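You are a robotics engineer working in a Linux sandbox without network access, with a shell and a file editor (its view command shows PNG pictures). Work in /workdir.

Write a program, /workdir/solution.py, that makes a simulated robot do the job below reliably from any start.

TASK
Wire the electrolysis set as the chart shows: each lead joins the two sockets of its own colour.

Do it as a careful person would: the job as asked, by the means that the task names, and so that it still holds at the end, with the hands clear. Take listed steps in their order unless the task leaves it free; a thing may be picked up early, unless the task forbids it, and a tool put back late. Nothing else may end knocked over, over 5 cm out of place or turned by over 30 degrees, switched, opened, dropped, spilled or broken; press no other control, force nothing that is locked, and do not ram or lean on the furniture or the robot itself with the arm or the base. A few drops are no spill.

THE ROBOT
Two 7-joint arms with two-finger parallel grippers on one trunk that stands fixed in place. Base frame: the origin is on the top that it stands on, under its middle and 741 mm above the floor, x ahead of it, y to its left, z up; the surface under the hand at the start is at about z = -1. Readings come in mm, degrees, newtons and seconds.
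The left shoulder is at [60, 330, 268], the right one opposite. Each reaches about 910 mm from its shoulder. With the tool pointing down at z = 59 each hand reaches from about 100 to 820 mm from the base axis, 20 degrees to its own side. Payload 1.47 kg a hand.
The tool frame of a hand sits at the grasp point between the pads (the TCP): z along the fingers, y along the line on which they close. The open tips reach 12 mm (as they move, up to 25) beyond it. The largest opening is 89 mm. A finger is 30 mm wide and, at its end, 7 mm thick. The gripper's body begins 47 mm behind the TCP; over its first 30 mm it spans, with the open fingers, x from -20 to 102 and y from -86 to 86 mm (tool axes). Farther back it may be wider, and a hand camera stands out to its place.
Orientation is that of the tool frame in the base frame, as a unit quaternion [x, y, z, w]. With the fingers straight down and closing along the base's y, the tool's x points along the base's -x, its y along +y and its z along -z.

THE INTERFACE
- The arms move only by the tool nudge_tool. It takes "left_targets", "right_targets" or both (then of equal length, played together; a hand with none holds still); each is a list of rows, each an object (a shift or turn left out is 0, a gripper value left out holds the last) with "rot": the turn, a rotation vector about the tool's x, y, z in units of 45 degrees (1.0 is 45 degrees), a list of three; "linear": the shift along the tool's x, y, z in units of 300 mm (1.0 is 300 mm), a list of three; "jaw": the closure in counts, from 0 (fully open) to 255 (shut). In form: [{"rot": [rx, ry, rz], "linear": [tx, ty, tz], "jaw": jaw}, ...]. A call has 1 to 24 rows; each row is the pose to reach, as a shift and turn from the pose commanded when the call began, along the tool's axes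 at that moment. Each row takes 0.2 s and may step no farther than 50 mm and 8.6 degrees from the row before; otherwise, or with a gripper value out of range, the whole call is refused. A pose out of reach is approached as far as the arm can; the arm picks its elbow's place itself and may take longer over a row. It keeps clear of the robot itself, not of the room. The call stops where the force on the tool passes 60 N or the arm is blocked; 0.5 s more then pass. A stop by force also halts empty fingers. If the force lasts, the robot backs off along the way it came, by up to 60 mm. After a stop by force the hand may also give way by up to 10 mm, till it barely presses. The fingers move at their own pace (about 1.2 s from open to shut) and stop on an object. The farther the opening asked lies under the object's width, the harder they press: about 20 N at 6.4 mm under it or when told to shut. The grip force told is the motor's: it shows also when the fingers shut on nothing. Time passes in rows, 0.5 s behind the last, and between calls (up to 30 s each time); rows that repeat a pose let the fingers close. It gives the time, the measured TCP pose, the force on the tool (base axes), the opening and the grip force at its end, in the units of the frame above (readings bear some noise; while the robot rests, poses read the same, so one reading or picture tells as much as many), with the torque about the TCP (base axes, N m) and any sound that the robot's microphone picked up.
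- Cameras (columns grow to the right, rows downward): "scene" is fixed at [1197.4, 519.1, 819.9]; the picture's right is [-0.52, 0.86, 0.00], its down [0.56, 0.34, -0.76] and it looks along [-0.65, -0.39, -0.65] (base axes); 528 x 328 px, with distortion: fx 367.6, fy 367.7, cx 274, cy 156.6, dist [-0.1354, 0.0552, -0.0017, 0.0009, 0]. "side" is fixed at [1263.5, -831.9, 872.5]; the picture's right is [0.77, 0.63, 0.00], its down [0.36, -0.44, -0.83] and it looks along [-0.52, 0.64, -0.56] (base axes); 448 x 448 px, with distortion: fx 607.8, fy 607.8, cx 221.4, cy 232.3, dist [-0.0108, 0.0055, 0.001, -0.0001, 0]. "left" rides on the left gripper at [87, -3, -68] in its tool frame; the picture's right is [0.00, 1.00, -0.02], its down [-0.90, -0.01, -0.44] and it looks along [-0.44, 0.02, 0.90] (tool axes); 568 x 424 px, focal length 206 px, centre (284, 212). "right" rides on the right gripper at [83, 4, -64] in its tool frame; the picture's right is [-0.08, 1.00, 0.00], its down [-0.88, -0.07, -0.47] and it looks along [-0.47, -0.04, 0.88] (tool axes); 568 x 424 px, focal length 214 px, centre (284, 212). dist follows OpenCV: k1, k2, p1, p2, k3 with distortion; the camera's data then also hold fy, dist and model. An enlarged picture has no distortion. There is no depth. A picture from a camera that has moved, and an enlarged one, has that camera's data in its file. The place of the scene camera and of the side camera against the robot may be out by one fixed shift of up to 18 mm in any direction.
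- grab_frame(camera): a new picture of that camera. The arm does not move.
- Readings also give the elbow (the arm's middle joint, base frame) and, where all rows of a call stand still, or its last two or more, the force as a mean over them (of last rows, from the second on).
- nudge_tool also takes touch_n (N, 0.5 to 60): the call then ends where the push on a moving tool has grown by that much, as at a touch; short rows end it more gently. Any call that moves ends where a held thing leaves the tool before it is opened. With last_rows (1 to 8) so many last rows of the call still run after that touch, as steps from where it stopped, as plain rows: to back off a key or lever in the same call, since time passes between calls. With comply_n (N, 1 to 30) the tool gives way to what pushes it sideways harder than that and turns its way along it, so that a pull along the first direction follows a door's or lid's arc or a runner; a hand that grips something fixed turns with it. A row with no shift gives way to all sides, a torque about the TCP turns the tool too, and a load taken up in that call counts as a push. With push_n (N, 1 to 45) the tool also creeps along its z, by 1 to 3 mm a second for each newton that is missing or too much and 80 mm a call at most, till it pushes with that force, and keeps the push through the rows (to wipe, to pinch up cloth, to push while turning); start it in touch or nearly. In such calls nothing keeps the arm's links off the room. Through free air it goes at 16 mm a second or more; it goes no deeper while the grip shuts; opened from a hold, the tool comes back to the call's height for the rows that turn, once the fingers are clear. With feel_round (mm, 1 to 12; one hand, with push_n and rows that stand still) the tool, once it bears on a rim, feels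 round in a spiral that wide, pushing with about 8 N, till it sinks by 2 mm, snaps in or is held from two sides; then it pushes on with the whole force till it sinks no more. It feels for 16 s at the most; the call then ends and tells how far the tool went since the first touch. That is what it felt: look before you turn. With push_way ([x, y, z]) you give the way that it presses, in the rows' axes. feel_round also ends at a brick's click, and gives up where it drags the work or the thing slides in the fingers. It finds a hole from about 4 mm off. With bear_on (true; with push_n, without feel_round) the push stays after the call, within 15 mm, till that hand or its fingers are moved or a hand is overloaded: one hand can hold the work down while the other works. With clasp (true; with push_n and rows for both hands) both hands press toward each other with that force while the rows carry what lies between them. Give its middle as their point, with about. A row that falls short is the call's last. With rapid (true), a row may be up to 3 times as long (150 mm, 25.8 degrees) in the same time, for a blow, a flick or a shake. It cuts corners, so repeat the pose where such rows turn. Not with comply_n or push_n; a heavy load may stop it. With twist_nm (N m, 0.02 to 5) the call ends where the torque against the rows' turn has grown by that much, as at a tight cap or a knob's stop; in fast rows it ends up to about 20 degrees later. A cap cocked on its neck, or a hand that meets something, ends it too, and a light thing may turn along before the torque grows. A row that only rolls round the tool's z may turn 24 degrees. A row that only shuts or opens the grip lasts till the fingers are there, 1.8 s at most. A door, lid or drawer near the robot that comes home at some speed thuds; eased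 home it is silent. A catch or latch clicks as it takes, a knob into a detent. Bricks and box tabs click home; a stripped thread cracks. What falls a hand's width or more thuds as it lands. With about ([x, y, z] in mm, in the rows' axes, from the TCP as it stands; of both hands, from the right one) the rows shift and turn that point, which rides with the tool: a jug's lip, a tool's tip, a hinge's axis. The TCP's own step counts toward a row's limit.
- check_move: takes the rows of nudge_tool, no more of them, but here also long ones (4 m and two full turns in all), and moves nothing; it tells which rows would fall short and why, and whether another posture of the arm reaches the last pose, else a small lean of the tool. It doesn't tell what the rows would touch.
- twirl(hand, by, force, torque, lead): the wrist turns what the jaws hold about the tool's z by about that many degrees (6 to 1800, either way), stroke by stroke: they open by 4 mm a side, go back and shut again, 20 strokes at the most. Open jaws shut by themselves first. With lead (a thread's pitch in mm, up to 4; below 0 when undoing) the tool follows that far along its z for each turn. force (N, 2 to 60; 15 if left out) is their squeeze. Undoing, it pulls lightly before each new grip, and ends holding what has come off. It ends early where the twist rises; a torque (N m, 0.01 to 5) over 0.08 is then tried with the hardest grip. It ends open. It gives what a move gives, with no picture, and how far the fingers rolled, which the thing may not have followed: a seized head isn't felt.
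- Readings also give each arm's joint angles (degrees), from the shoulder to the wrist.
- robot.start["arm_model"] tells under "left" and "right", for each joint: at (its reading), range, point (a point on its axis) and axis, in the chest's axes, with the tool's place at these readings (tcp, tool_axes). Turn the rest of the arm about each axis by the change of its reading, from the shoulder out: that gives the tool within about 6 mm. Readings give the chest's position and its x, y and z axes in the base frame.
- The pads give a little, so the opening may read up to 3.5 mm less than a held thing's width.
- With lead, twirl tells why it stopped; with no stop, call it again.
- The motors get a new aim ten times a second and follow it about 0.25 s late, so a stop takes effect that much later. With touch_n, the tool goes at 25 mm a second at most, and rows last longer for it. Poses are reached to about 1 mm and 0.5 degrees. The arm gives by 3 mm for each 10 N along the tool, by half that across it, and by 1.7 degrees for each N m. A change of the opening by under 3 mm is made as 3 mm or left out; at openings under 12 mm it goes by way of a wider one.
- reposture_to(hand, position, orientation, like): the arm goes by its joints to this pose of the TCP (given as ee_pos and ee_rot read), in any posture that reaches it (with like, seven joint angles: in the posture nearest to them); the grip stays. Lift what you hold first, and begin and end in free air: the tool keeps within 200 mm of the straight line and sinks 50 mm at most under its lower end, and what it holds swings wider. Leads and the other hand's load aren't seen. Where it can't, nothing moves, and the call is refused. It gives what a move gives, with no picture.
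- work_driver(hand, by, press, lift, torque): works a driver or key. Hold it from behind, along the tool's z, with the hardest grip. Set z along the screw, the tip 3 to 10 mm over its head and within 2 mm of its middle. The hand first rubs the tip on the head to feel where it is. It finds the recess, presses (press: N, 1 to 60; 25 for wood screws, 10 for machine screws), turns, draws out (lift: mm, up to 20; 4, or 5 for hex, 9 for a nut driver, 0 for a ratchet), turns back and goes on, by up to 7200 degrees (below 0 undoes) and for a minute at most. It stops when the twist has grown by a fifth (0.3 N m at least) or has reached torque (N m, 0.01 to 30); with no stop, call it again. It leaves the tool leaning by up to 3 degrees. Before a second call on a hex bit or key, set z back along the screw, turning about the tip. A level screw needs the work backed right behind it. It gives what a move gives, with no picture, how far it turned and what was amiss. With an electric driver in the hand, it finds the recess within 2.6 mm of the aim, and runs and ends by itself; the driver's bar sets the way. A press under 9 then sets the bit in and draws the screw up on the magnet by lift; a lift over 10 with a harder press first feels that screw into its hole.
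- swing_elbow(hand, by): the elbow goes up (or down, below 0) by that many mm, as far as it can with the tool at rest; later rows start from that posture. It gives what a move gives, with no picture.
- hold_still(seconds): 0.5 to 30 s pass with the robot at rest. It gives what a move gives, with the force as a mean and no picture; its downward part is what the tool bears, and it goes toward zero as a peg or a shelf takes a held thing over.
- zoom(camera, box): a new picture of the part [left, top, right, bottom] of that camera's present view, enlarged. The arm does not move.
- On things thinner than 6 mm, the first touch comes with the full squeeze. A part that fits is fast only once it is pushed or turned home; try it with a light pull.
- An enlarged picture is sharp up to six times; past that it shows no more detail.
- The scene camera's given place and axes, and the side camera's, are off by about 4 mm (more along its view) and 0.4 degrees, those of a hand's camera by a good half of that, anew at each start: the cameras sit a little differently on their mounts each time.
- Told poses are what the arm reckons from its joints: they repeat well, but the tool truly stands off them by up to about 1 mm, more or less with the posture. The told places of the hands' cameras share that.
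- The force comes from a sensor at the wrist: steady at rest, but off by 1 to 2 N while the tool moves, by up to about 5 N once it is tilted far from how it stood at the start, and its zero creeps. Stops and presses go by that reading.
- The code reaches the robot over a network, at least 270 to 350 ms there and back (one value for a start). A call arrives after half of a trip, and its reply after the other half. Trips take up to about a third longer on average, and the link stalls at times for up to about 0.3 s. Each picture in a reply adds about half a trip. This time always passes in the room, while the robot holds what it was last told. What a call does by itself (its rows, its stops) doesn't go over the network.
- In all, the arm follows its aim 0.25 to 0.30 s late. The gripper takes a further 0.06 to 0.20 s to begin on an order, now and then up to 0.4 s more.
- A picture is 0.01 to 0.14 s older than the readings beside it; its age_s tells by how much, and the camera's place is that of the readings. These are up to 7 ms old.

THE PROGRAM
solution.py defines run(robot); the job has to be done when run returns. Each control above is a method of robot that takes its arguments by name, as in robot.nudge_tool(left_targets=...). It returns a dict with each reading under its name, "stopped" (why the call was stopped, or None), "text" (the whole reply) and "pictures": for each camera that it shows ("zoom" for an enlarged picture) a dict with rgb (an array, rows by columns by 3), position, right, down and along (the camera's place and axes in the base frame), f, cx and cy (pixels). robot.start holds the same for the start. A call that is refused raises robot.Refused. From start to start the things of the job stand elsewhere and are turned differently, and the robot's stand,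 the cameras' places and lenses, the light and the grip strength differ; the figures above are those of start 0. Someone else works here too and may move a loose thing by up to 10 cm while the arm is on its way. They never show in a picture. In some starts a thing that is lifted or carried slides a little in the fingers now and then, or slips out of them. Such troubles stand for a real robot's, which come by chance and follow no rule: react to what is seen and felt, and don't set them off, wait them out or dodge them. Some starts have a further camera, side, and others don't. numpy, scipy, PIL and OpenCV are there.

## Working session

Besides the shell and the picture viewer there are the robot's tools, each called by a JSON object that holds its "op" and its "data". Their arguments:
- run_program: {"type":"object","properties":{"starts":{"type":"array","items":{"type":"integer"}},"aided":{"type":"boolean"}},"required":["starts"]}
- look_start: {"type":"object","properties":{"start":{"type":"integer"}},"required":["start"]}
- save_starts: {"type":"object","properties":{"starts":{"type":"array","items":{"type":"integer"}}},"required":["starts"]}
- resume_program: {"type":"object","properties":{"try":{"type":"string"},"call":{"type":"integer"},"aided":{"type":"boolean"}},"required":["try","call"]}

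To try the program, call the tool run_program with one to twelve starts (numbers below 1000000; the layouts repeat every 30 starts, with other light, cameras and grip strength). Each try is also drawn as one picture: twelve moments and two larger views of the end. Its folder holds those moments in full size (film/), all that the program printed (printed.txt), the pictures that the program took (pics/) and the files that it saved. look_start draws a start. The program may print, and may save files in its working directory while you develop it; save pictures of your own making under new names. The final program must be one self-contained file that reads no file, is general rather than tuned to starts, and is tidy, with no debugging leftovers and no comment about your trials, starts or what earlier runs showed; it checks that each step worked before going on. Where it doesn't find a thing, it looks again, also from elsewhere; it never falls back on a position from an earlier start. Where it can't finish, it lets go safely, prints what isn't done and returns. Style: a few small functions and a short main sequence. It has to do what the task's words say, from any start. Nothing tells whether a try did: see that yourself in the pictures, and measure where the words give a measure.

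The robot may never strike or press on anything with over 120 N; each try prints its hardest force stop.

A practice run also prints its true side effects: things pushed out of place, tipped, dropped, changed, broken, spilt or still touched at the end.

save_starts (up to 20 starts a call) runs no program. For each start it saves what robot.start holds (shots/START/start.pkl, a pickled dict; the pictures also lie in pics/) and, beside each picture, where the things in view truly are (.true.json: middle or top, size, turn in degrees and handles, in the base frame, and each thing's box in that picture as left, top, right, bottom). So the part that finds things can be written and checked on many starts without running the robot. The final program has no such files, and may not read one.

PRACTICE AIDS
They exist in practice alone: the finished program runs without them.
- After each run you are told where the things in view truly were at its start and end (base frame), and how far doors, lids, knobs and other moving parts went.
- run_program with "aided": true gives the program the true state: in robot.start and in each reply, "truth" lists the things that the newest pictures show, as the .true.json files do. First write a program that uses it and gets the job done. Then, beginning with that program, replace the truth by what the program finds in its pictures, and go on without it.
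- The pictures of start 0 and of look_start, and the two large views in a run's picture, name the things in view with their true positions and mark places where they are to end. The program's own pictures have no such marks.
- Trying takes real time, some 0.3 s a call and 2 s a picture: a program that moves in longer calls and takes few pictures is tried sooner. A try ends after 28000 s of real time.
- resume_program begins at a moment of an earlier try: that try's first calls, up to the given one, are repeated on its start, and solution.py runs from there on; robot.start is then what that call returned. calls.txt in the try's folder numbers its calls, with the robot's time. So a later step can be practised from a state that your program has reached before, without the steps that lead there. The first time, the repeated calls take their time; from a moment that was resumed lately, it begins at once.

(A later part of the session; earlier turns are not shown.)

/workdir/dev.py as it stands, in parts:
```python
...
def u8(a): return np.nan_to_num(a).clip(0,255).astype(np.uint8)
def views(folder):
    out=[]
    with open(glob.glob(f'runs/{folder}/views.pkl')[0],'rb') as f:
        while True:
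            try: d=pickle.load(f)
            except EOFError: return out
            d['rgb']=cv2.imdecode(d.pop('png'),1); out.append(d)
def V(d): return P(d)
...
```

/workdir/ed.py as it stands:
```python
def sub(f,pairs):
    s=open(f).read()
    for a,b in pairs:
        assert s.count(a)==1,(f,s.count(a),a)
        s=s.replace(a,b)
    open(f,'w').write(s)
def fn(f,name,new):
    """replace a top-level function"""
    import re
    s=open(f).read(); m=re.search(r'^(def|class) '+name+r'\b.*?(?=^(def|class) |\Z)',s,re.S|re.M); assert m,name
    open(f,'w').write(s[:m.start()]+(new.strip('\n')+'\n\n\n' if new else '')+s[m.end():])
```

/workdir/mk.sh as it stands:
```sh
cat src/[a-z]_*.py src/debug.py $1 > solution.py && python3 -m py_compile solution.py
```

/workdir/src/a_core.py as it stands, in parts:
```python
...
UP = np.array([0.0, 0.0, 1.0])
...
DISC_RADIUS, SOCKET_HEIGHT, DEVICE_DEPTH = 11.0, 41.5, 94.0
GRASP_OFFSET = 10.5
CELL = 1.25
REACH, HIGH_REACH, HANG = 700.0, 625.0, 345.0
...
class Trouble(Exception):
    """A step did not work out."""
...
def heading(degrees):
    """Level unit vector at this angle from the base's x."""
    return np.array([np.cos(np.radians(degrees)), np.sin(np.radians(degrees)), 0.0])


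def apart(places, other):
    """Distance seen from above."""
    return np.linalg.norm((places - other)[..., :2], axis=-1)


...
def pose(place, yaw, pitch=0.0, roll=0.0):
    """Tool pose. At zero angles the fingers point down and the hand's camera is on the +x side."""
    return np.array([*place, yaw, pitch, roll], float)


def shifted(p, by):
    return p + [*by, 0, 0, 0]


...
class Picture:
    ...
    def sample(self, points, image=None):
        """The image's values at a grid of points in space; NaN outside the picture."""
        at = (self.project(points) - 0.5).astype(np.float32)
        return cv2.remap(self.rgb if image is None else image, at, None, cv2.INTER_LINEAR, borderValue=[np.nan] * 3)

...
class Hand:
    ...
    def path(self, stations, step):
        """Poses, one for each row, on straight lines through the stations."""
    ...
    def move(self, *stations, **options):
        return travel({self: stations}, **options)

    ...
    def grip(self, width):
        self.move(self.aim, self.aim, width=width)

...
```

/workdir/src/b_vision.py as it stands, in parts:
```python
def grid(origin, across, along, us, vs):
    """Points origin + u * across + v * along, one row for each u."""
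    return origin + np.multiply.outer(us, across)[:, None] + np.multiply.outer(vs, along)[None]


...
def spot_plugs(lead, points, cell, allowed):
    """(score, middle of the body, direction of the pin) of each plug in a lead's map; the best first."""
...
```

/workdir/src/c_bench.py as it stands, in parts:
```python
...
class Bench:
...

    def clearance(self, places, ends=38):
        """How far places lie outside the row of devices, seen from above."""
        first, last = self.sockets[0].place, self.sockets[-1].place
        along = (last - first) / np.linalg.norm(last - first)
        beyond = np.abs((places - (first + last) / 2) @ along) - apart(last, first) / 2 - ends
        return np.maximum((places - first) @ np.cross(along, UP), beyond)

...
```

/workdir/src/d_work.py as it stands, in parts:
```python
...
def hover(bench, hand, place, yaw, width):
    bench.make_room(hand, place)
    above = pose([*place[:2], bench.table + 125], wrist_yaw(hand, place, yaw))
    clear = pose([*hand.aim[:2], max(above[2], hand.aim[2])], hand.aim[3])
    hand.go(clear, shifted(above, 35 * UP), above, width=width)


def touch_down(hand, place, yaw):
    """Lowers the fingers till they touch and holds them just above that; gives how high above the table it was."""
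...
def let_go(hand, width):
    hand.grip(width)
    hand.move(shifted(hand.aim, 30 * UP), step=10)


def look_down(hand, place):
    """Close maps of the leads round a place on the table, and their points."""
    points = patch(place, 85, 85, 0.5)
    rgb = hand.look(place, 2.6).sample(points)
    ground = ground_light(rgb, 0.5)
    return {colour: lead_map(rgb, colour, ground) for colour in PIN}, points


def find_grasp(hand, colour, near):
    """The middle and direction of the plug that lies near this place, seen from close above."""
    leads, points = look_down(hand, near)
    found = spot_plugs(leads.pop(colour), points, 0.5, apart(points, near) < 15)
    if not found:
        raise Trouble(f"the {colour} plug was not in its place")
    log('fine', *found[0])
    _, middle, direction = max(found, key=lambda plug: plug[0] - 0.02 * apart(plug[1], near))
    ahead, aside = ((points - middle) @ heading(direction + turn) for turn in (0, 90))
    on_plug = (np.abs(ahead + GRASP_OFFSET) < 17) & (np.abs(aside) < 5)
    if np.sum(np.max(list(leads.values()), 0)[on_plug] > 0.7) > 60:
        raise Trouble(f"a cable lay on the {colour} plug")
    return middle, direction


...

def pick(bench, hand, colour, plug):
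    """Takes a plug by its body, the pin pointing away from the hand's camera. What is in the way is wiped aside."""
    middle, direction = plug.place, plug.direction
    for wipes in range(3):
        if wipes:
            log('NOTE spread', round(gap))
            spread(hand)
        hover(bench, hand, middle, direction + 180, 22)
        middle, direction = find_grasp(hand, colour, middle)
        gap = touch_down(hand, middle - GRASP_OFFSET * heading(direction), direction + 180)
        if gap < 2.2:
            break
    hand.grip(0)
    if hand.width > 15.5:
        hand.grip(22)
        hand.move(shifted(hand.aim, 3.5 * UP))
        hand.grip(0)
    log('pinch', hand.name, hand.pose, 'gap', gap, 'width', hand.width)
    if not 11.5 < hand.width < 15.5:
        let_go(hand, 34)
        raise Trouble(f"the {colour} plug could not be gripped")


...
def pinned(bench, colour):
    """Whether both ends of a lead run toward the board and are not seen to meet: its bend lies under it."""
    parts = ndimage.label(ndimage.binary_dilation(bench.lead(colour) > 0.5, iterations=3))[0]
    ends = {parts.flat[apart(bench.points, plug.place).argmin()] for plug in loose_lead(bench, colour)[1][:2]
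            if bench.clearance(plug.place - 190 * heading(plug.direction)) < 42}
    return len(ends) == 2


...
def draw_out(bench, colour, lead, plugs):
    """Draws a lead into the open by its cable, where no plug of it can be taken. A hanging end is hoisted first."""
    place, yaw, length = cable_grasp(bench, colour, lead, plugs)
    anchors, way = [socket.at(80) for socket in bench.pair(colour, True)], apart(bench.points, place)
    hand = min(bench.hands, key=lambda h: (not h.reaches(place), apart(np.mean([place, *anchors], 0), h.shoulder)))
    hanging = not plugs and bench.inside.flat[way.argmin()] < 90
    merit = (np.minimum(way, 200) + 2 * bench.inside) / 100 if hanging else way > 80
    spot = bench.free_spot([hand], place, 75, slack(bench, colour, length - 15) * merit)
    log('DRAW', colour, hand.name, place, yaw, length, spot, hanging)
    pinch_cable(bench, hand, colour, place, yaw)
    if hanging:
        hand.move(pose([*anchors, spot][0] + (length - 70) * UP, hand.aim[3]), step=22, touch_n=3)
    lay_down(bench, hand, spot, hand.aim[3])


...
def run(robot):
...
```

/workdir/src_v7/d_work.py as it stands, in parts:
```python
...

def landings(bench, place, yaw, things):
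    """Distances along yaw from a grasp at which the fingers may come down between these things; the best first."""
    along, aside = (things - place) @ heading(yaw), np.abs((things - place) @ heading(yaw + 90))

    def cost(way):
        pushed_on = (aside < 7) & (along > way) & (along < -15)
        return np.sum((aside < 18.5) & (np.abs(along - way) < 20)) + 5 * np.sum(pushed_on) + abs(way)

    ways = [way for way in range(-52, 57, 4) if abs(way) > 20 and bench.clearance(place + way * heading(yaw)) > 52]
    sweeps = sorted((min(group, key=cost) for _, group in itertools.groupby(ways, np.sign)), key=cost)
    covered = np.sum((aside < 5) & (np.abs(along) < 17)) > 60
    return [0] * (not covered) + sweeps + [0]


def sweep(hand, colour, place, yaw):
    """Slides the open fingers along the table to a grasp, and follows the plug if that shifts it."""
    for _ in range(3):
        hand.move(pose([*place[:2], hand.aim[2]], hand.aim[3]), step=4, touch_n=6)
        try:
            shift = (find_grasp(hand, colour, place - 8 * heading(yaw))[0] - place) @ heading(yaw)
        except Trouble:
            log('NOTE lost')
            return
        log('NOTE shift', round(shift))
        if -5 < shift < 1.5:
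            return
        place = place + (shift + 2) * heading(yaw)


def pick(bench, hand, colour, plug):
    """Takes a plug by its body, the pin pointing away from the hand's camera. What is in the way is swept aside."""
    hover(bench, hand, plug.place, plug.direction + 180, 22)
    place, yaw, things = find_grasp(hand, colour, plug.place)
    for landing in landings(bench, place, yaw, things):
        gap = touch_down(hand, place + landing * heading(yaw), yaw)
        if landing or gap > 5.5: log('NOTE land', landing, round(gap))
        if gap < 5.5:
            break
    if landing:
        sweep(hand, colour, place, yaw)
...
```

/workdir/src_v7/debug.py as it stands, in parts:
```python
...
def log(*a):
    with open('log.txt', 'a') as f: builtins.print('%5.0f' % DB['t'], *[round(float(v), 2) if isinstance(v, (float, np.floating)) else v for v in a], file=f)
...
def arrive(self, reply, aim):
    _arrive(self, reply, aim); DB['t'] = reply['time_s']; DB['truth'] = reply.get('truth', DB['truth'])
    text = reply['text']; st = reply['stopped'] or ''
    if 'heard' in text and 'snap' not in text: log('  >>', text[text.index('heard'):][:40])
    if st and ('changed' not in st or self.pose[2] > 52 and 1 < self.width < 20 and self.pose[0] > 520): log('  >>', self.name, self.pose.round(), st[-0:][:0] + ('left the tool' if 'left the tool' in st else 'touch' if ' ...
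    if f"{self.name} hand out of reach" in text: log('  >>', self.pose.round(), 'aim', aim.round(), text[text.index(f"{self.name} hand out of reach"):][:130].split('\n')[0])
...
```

```bash
cd /workdir && python3 sm.py -a '033*'; cat > t20.py <<'E'
# t20.py run[:t0,t1]... close views from above, small
from dev import *
import sys
ims=[]
for a in sys.argv[1:]:
    run,*t=a.split(':'); t0,t1=map(int,t[0].split(',')) if t else (0,9999)
    for d in views(run):
        if d['tag']=='look_down' and t0<=d['t']<=t1:
            y=d['pose'][3]; im=V(d).sample(grid(d['at'],heading(y),heading(y+90),np.arange(-45,55,.45),np.arange(-45,45,.45)))
            im=u8(im/np.nanmedian(im)*160)[...,::-1].copy(); cv2.putText(im,f"{run[9:]} t{d['t']:.0f}",(3,14),0,.5,(255,0,0),1); ims.append(im)
while len(ims)%7: ims.append(0*ims[0])
cv2.imwrite('v/g.jpg',np.vstack([np.hstack(ims[k:k+7]) for k in range(0,len(ims),7)]))
E
python3 t20.py 033_start85 033_start5 033_start44 033_start12
```

```text
== 033_start12 2 steps
52 bla l7 (550,136) [spread 4] gap0 w14
90 yel r19 (581,-465) [T: a cable lay on the yellow plug]
== 033_start44 1 steps
61 blu r25 (499,-350) [spread 10 spread 9] gap4 w13
== 033_start5 1 steps
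54 bla l45 (542,74) [spread 13 spread 13] gap13 w0 [T: the black plug could not be gripped]
== 033_start63 0 steps
== 033_start85 2 steps
53 bla l22 (514,239) [spread 4 spread 4] gap4 w14
108 yel r20 (659,-302) [spread 4 spread 4] gap4 w13
```

View /workdir/v/g.jpg

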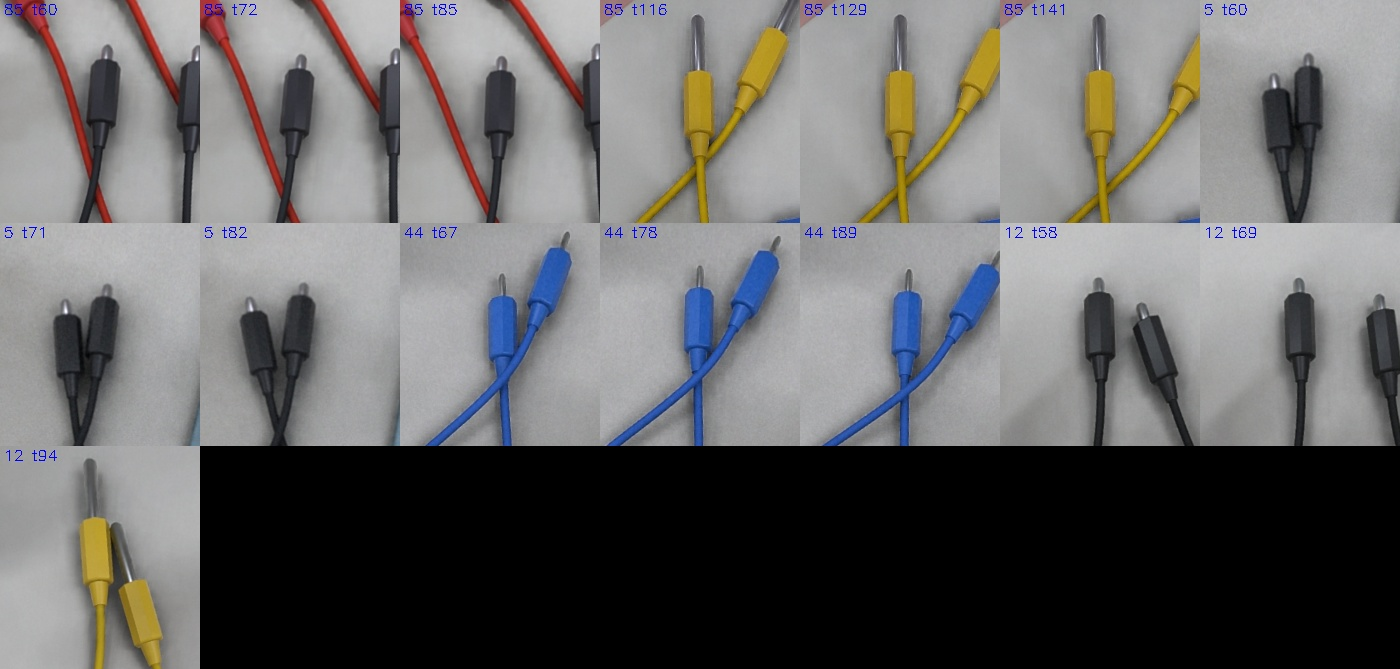

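```bash
cd /workdir && awk '/^==/{r=substr($2,2,2)"_"substr($2,10)} /\[land/ && !/DRAW/{print r,$0}' /tmp/all.txt | sed 's/\[>>.*\[T/[T/; s/ P(.*//; s/\[T: the [a-z]* plug/[/; s/([0-9]*,-*[0-9]*) //' | cut -c1-130
```

```text
25_47 494 red l7 gap-1 w13 held(-24,20,-1) [landed 5.66]
26_13 62 bla r2 [land 40 0] gap0 w13 held(-25,17,-1)
26_13 143 bla l1 relay [land 40 0] gap0 w13
26_13 185 bla r1 [land 56 0] gap0 w4 [ could not be gripped]
26_13 213 bla r1 [land 56 0] gap0 w7 [ could not be gripped]
26_13 286 bla r1 [land -52 0] gap0 w13 held(-17,8,-7 s1.1) [ sat badly in the fingers]
26_13 337 bla r1 [land 0 4 land 24 0] gap0 w12 held(-24,14,-16) [ sat badly in the fingers]
26_13 391 bla r1 [land 0 4 land -44 5 land 24 4 land 0 4] gap4 w13 held(-20,24,-22) [ sat badly in the fingers]
26_13 450 bla r1 [land 28 4 land -32 4 land 0 4] gap4 w13 held(-20,24,-8)
26_13 529 red r4 [land -52 26] gap0 w13 held(-16,22,-13 s1.0) [ sat badly in the fingers]
26_13 687 red l7 [land 44 0] gap0 w3 [ could not be gripped]
26_13 719 red l7 [land 48 0] gap0 w12 held(-32,7,-14 s1.2) [ sat badly in the fingers] [>> heard: thud] [>> heard: thud]
26_26 651 blu r6 relay [land -24 0] gap0 w13
26_5 62 bla r2 [land 40 0] gap0 w14 held(-21,21,-10 s2.0) [ sat badly in the fingers]
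26_5 117 bla r1 [land -52 0] gap0 w13 held(-22,20,2)
26_5 496 blu r6 relay [land 32 0] gap0 w13
26_5 531 blu l6 [land 40 2] gap2 w8 [ could not be gripped]
26_5 733 yel r3 gap0 w13 held(-22,20,1) [landed 19.45] [T: there was no room behind a device]
26_7 60 bla l2 [land 0 6 land -24 13 land 24 14 land 0 6] gap6 w14 held(-23,24,1)
26_7 268 red l4 [land 24 1] gap1 w14 held(-28,20,-1)
26_7 501 blu r6 relay [land -24 0] gap0 w14
28_13 61 bla r2 [land 0 4 land -52 0] gap0 w5 [ could not be gripped]
28_13 101 bla r2 [land -52 0] gap0 w5 [ could not be gripped]
28_13 138 bla r2 [land -52 0] gap0 w5 [ could not be gripped]
28_13 179 bla l2 relay [land 0 4 land -24 0] gap0 w13
28_13 320 bla r1 [land -32 0] gap0 w13 held(-16,21,-1 s0.9) [ sat badly in the fingers]
28_13 376 bla r1 [land 0 4 land -24 0] gap0 w13 held(-23,20,0)
28_13 554 red l7 [land 32 0] gap0 w13 held(-21,20,-13)
28_13 633 blu r5 [land -52 0] gap0 w13 [tail [608. 32.]] held(-16,21,-2 s1.3) [ sat badly in the fingers]
28_5 58 bla r2 [land -40 0] gap0 w13 [tail [ 619. -290.]] held(-16,22,-9 s0.9) [ sat badly in the fingers]
28_5 717 yel r0 [land 32 0] gap0 w13 [tail [ 588. -101.]] held(-21,20,1)
29_44 401 blu r5 [land -24 0 shift 9 shift 8 shift 7] gap0 w13 held(-16,20,-5 s1.7) [ sat badly in the fingers]
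29_44 656 yel r0 [land 48 0 shift -4] gap0 w13 held(-22,20,1)
29_48 585 blu l6 [land 56 4 shift -6 shift -2] gap4 w14 [>> left [523. 161. 77. -1. 8. 0.] stopped in row 9 (left hand): the force
29_52 394 blu r5 [land 0 14 land 36 0 shift -6 shift -1] gap0 w14 held(-18,20,0)
29_52 501 blu r6 relay [land 0 14 land 32 8 land -52 4 lost] gap4 w2 [ could not be gripped]
29_54 224 red l7 [land 0 13 land 32 0 shift -5 shift -1] gap0 w14 held(-20,20,0)
29_59 750 yel l3 [land 36 1 shift -7 shift -7 shift -8] gap1 w7 [ could not be gripped]
29_69 598 blu l6 [land 48 0 lost] gap0 w4 [ could not be gripped]
29_69 638 blu l6 [land 56 0 lost] gap0 w4 [ could not be gripped]
32_61 758 yel r3 [land 32 1 lost] gap1 w4 [ could not be gripped]
32_63 1443 red l4 [land 0 6 land 24 5 shift -16 shift -3] gap5 w12 [T: a lead caught on something or slipped out of the fingers]
32_63 1494 red l7 [land -32 11 land 56 4 lost] gap4 w3 [ could not be gripped]
32_63 1528 red l4 [land -44 0 shift 6 shift -3] gap0 w14 [T: a lead caught on something or slipped out of the fingers]
32_66 424 blu r5 [land 0 12 land -36 0 shift -4] gap-0 w14 held(-20,20,0)
32_68 357 red l4 [land 0 9 land 32 0 shift -5] gap0 w13 held(-23,20,-2)
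32_80 236 red r4 [land 0 13 land -32 0 shift 3 shift -1] gap0 w13 held(-20,20,1)
32_80 770 yel r3 [land 44 0 shift -4] gap0 w13 held(-22,21,-1)
32_81 424 blu r5 [land 0 12 land -24 0 shift -3] gap0 w14 held(-22,20,-1)
32_85 975 yel r0 [land 0 13 land 56 4 lost] gap4 w3 [ could not be gripped]
32_85 1027 yel r3 [land 0 14 land 48 4 lost] gap4 w6 [ could not be gripped]
32_85 1074 yel r0 [land 0 14 land 56 4 lost] gap4 w0 [ could not be gripped]
32_85 1112 yel r0 [land 0 14 land 52 4 lost] gap4 w4 [T: th
```

```bash
cd /workdir && cat > /tmp/e.py <<'E'
import sys; sys.path.insert(0,'/workdir')
from ed import *
f='src/d_work.py'
sub('src/a_core.py',[('GRASP_OFFSET = 10.5\n','')])
sub('src/c_bench.py',[('''    def clearance(self''','''    def cell(self, place):
        """The flat index of the map's cell at a place."""
        return apart(self.points, place).argmin()

    def clearance(self''')])
sub(f,[('parts.flat[apart(bench.points, plug.place).argmin()]','parts.flat[bench.cell(plug.place)]'),('bench.inside.flat[way.argmin()]','bench.inside.flat[bench.cell(place)]')])
fn(f,'find_grasp','''
def find_grasp(hand, colour, near):
    """Where and at which yaw to grip the plug that lies near this place, and where leads lie round it."""
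    leads, points = look_down(hand, near)
    found = spot_plugs(leads[colour], points, 0.5, apart(points, near) < 15)
    if not found:
        raise Trouble(f"the {colour} plug was not in its place")
    log('fine', *found[0])
    _, middle, direction = max(found, key=lambda plug: plug[0] - 0.02 * apart(plug[1], near))
    leads[colour] *= np.abs((points - middle) @ heading(direction + 90)) > 10.5
    return middle - 10.5 * heading(direction), direction + 180, points[np.max(list(leads.values()), 0) > 0.7]
''')
fn(f,'spread','''
def landings(bench, place, yaw, things):
    """Distances along yaw from a grasp at which the fingers may come down between these things; the best first."""
    along, aside = (things - place) @ heading(yaw), np.abs((things - place) @ heading(yaw + 90))

    def safe(way):
        beyond = bench.cell(place - 80 * np.sign(way) * heading(yaw))
        return bench.clearance(place + way * heading(yaw)) > 52 and bench.inside.flat[beyond] > 0

    def cost(way):
        pushed_on = (aside < 7) & (along > way) & (along < -15)
        return np.sum((aside < 18.5) & (np.abs(along - way) < 20)) + 5 * np.sum(pushed_on) + abs(way)

    ways = [way for way in range(-52, 57, 4) if abs(way) > 20 and safe(way)]
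    sweeps = sorted((min(group, key=cost) for _, group in itertools.groupby(ways, np.sign)), key=cost)
    covered = np.sum((aside < np.where(along < 3, 5, 2)) & (np.abs(along) < 17)) > 35
    return [0] * (not covered) + sweeps


def land(bench, hand, place, yaw, things):
    """Brings the fingers down at a grasp, or else on the bare table before or behind it; gives how far off."""
    for landing in landings(bench, place, yaw, things):
        gap = touch_down(hand, place + landing * heading(yaw), yaw)
        if landing or gap > 2.2: log('NOTE land', landing, round(gap))
        if gap < (2.2 if landing else 5.5):
            return landing
    raise Trouble("there was no room for the fingers round a plug")


def sweep(hand, colour, place, yaw):
    """Slides the open fingers along the table to a grasp, and follows the plug if that shifts it."""
    for _ in range(3):
        hand.move(pose([*place[:2], hand.aim[2]], hand.aim[3]), step=4, touch_n=6)
        shift = (find_grasp(hand, colour, place - 8 * heading(yaw))[0] - place) @ heading(yaw)
        log('NOTE shift', round(shift))
        if -5 < shift < 1.5:
            return
        place = place + (shift + 2) * heading(yaw)
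''')
fn(f,'pick','''
def pick(bench, hand, colour, plug):
    """Takes a plug by its body, the pin pointing away from the hand's camera. What is in the way is swept aside."""
    hover(bench, hand, plug.place, plug.direction + 180, 22)
    place, yaw, things = find_grasp(hand, colour, plug.place)
    if land(bench, hand, place, yaw, things):
        with contextlib.suppress(Trouble):
            sweep(hand, colour, place, yaw)
    hand.grip(0)
    if hand.width > 15.5:
        hand.grip(22)
        hand.move(shifted(hand.aim, 3.5 * UP))
        hand.grip(0)
    log('pinch', hand.name, hand.pose, 'gap', 0, 'width', hand.width)
    if not 11.5 < hand.width < 15.5:
        let_go(hand, 34)
        raise Trouble(f"the {colour} plug could not be gripped")
''')
E
python3 /tmp/e.py && python3 smoke.py 032_start64; sed -i "s/st\[-0:\]\[:0\] + //" src/debug.py
cat > t21.py <<'E'
# covered measure over all close views
from dev import *
import re
ims=[]
for f in sorted(glob.glob('runs/02[589]*/log.txt')+glob.glob('runs/032*/log.txt')):
    run=f.split('/')[1]; W=None; first=False
    for l in open(f):
        if ' PLAN ' in l: c=l.split()[2]; first=True
        if ' DRAW ' in l: first=False
        if 'look_down' in l and first:
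            first=False; W=W or views(run); d=W[int(l.split()[2])]
            class H: look=staticmethod(lambda *a:V(d))
            try: place,yaw,things=find_grasp(H,c,d['at'])
            except Trouble: continue
            along, aside = (things - place) @ heading(yaw), np.abs((things - place) @ heading(yaw + 90))
            a=np.sum((aside < np.where(along < 3, 5, 2)) & (np.abs(along) < 17)); b=np.sum((aside < 5) & (np.abs(along) < 17))
            if a>10 or b>60:
                im=V(d).sample(grid(place,heading(yaw),heading(yaw+90),np.arange(-45,40,.6),np.arange(-33,33,.6)))
                im=u8(im/np.nanmedian(im)*160)[...,::-1].copy(); cv2.putText(im,f"{run[9:]} {a}/{b}",(3,12),0,.45,(255,0,0),1); ims.append((a,im))
ims=[i for a,i in sorted(ims,key=lambda x:x[0])]
while len(ims)%12: ims.append(0*ims[0])
cv2.imwrite('v/g.jpg',np.vstack([np.hstack(ims[k:k+12]) for k in range(0,len(ims),12)]))
E
python3 t21.py
```

```text
PLAN black right 2 [625.   95.   -0.4] True
True [False, False, True, False, False, False, False, False]
DRAW red left [562.5  228.75  -0.4 ] -83.64128545040438 259.3564690017586 [567.5  418.75  -7.4 ] False
True
```

View /workdir/v/g.jpg

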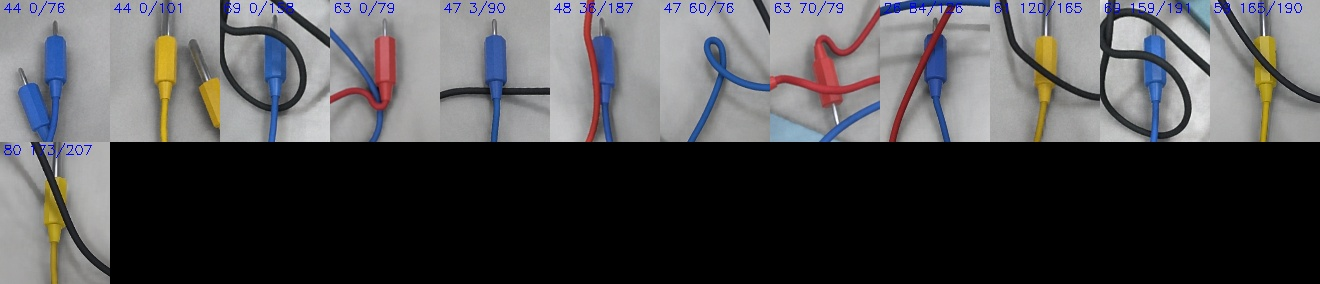

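```bash
cd /workdir && rm -rf src_v8 && cp -r src src_v8 && sh mk.sh
```

```text
(no output)
```

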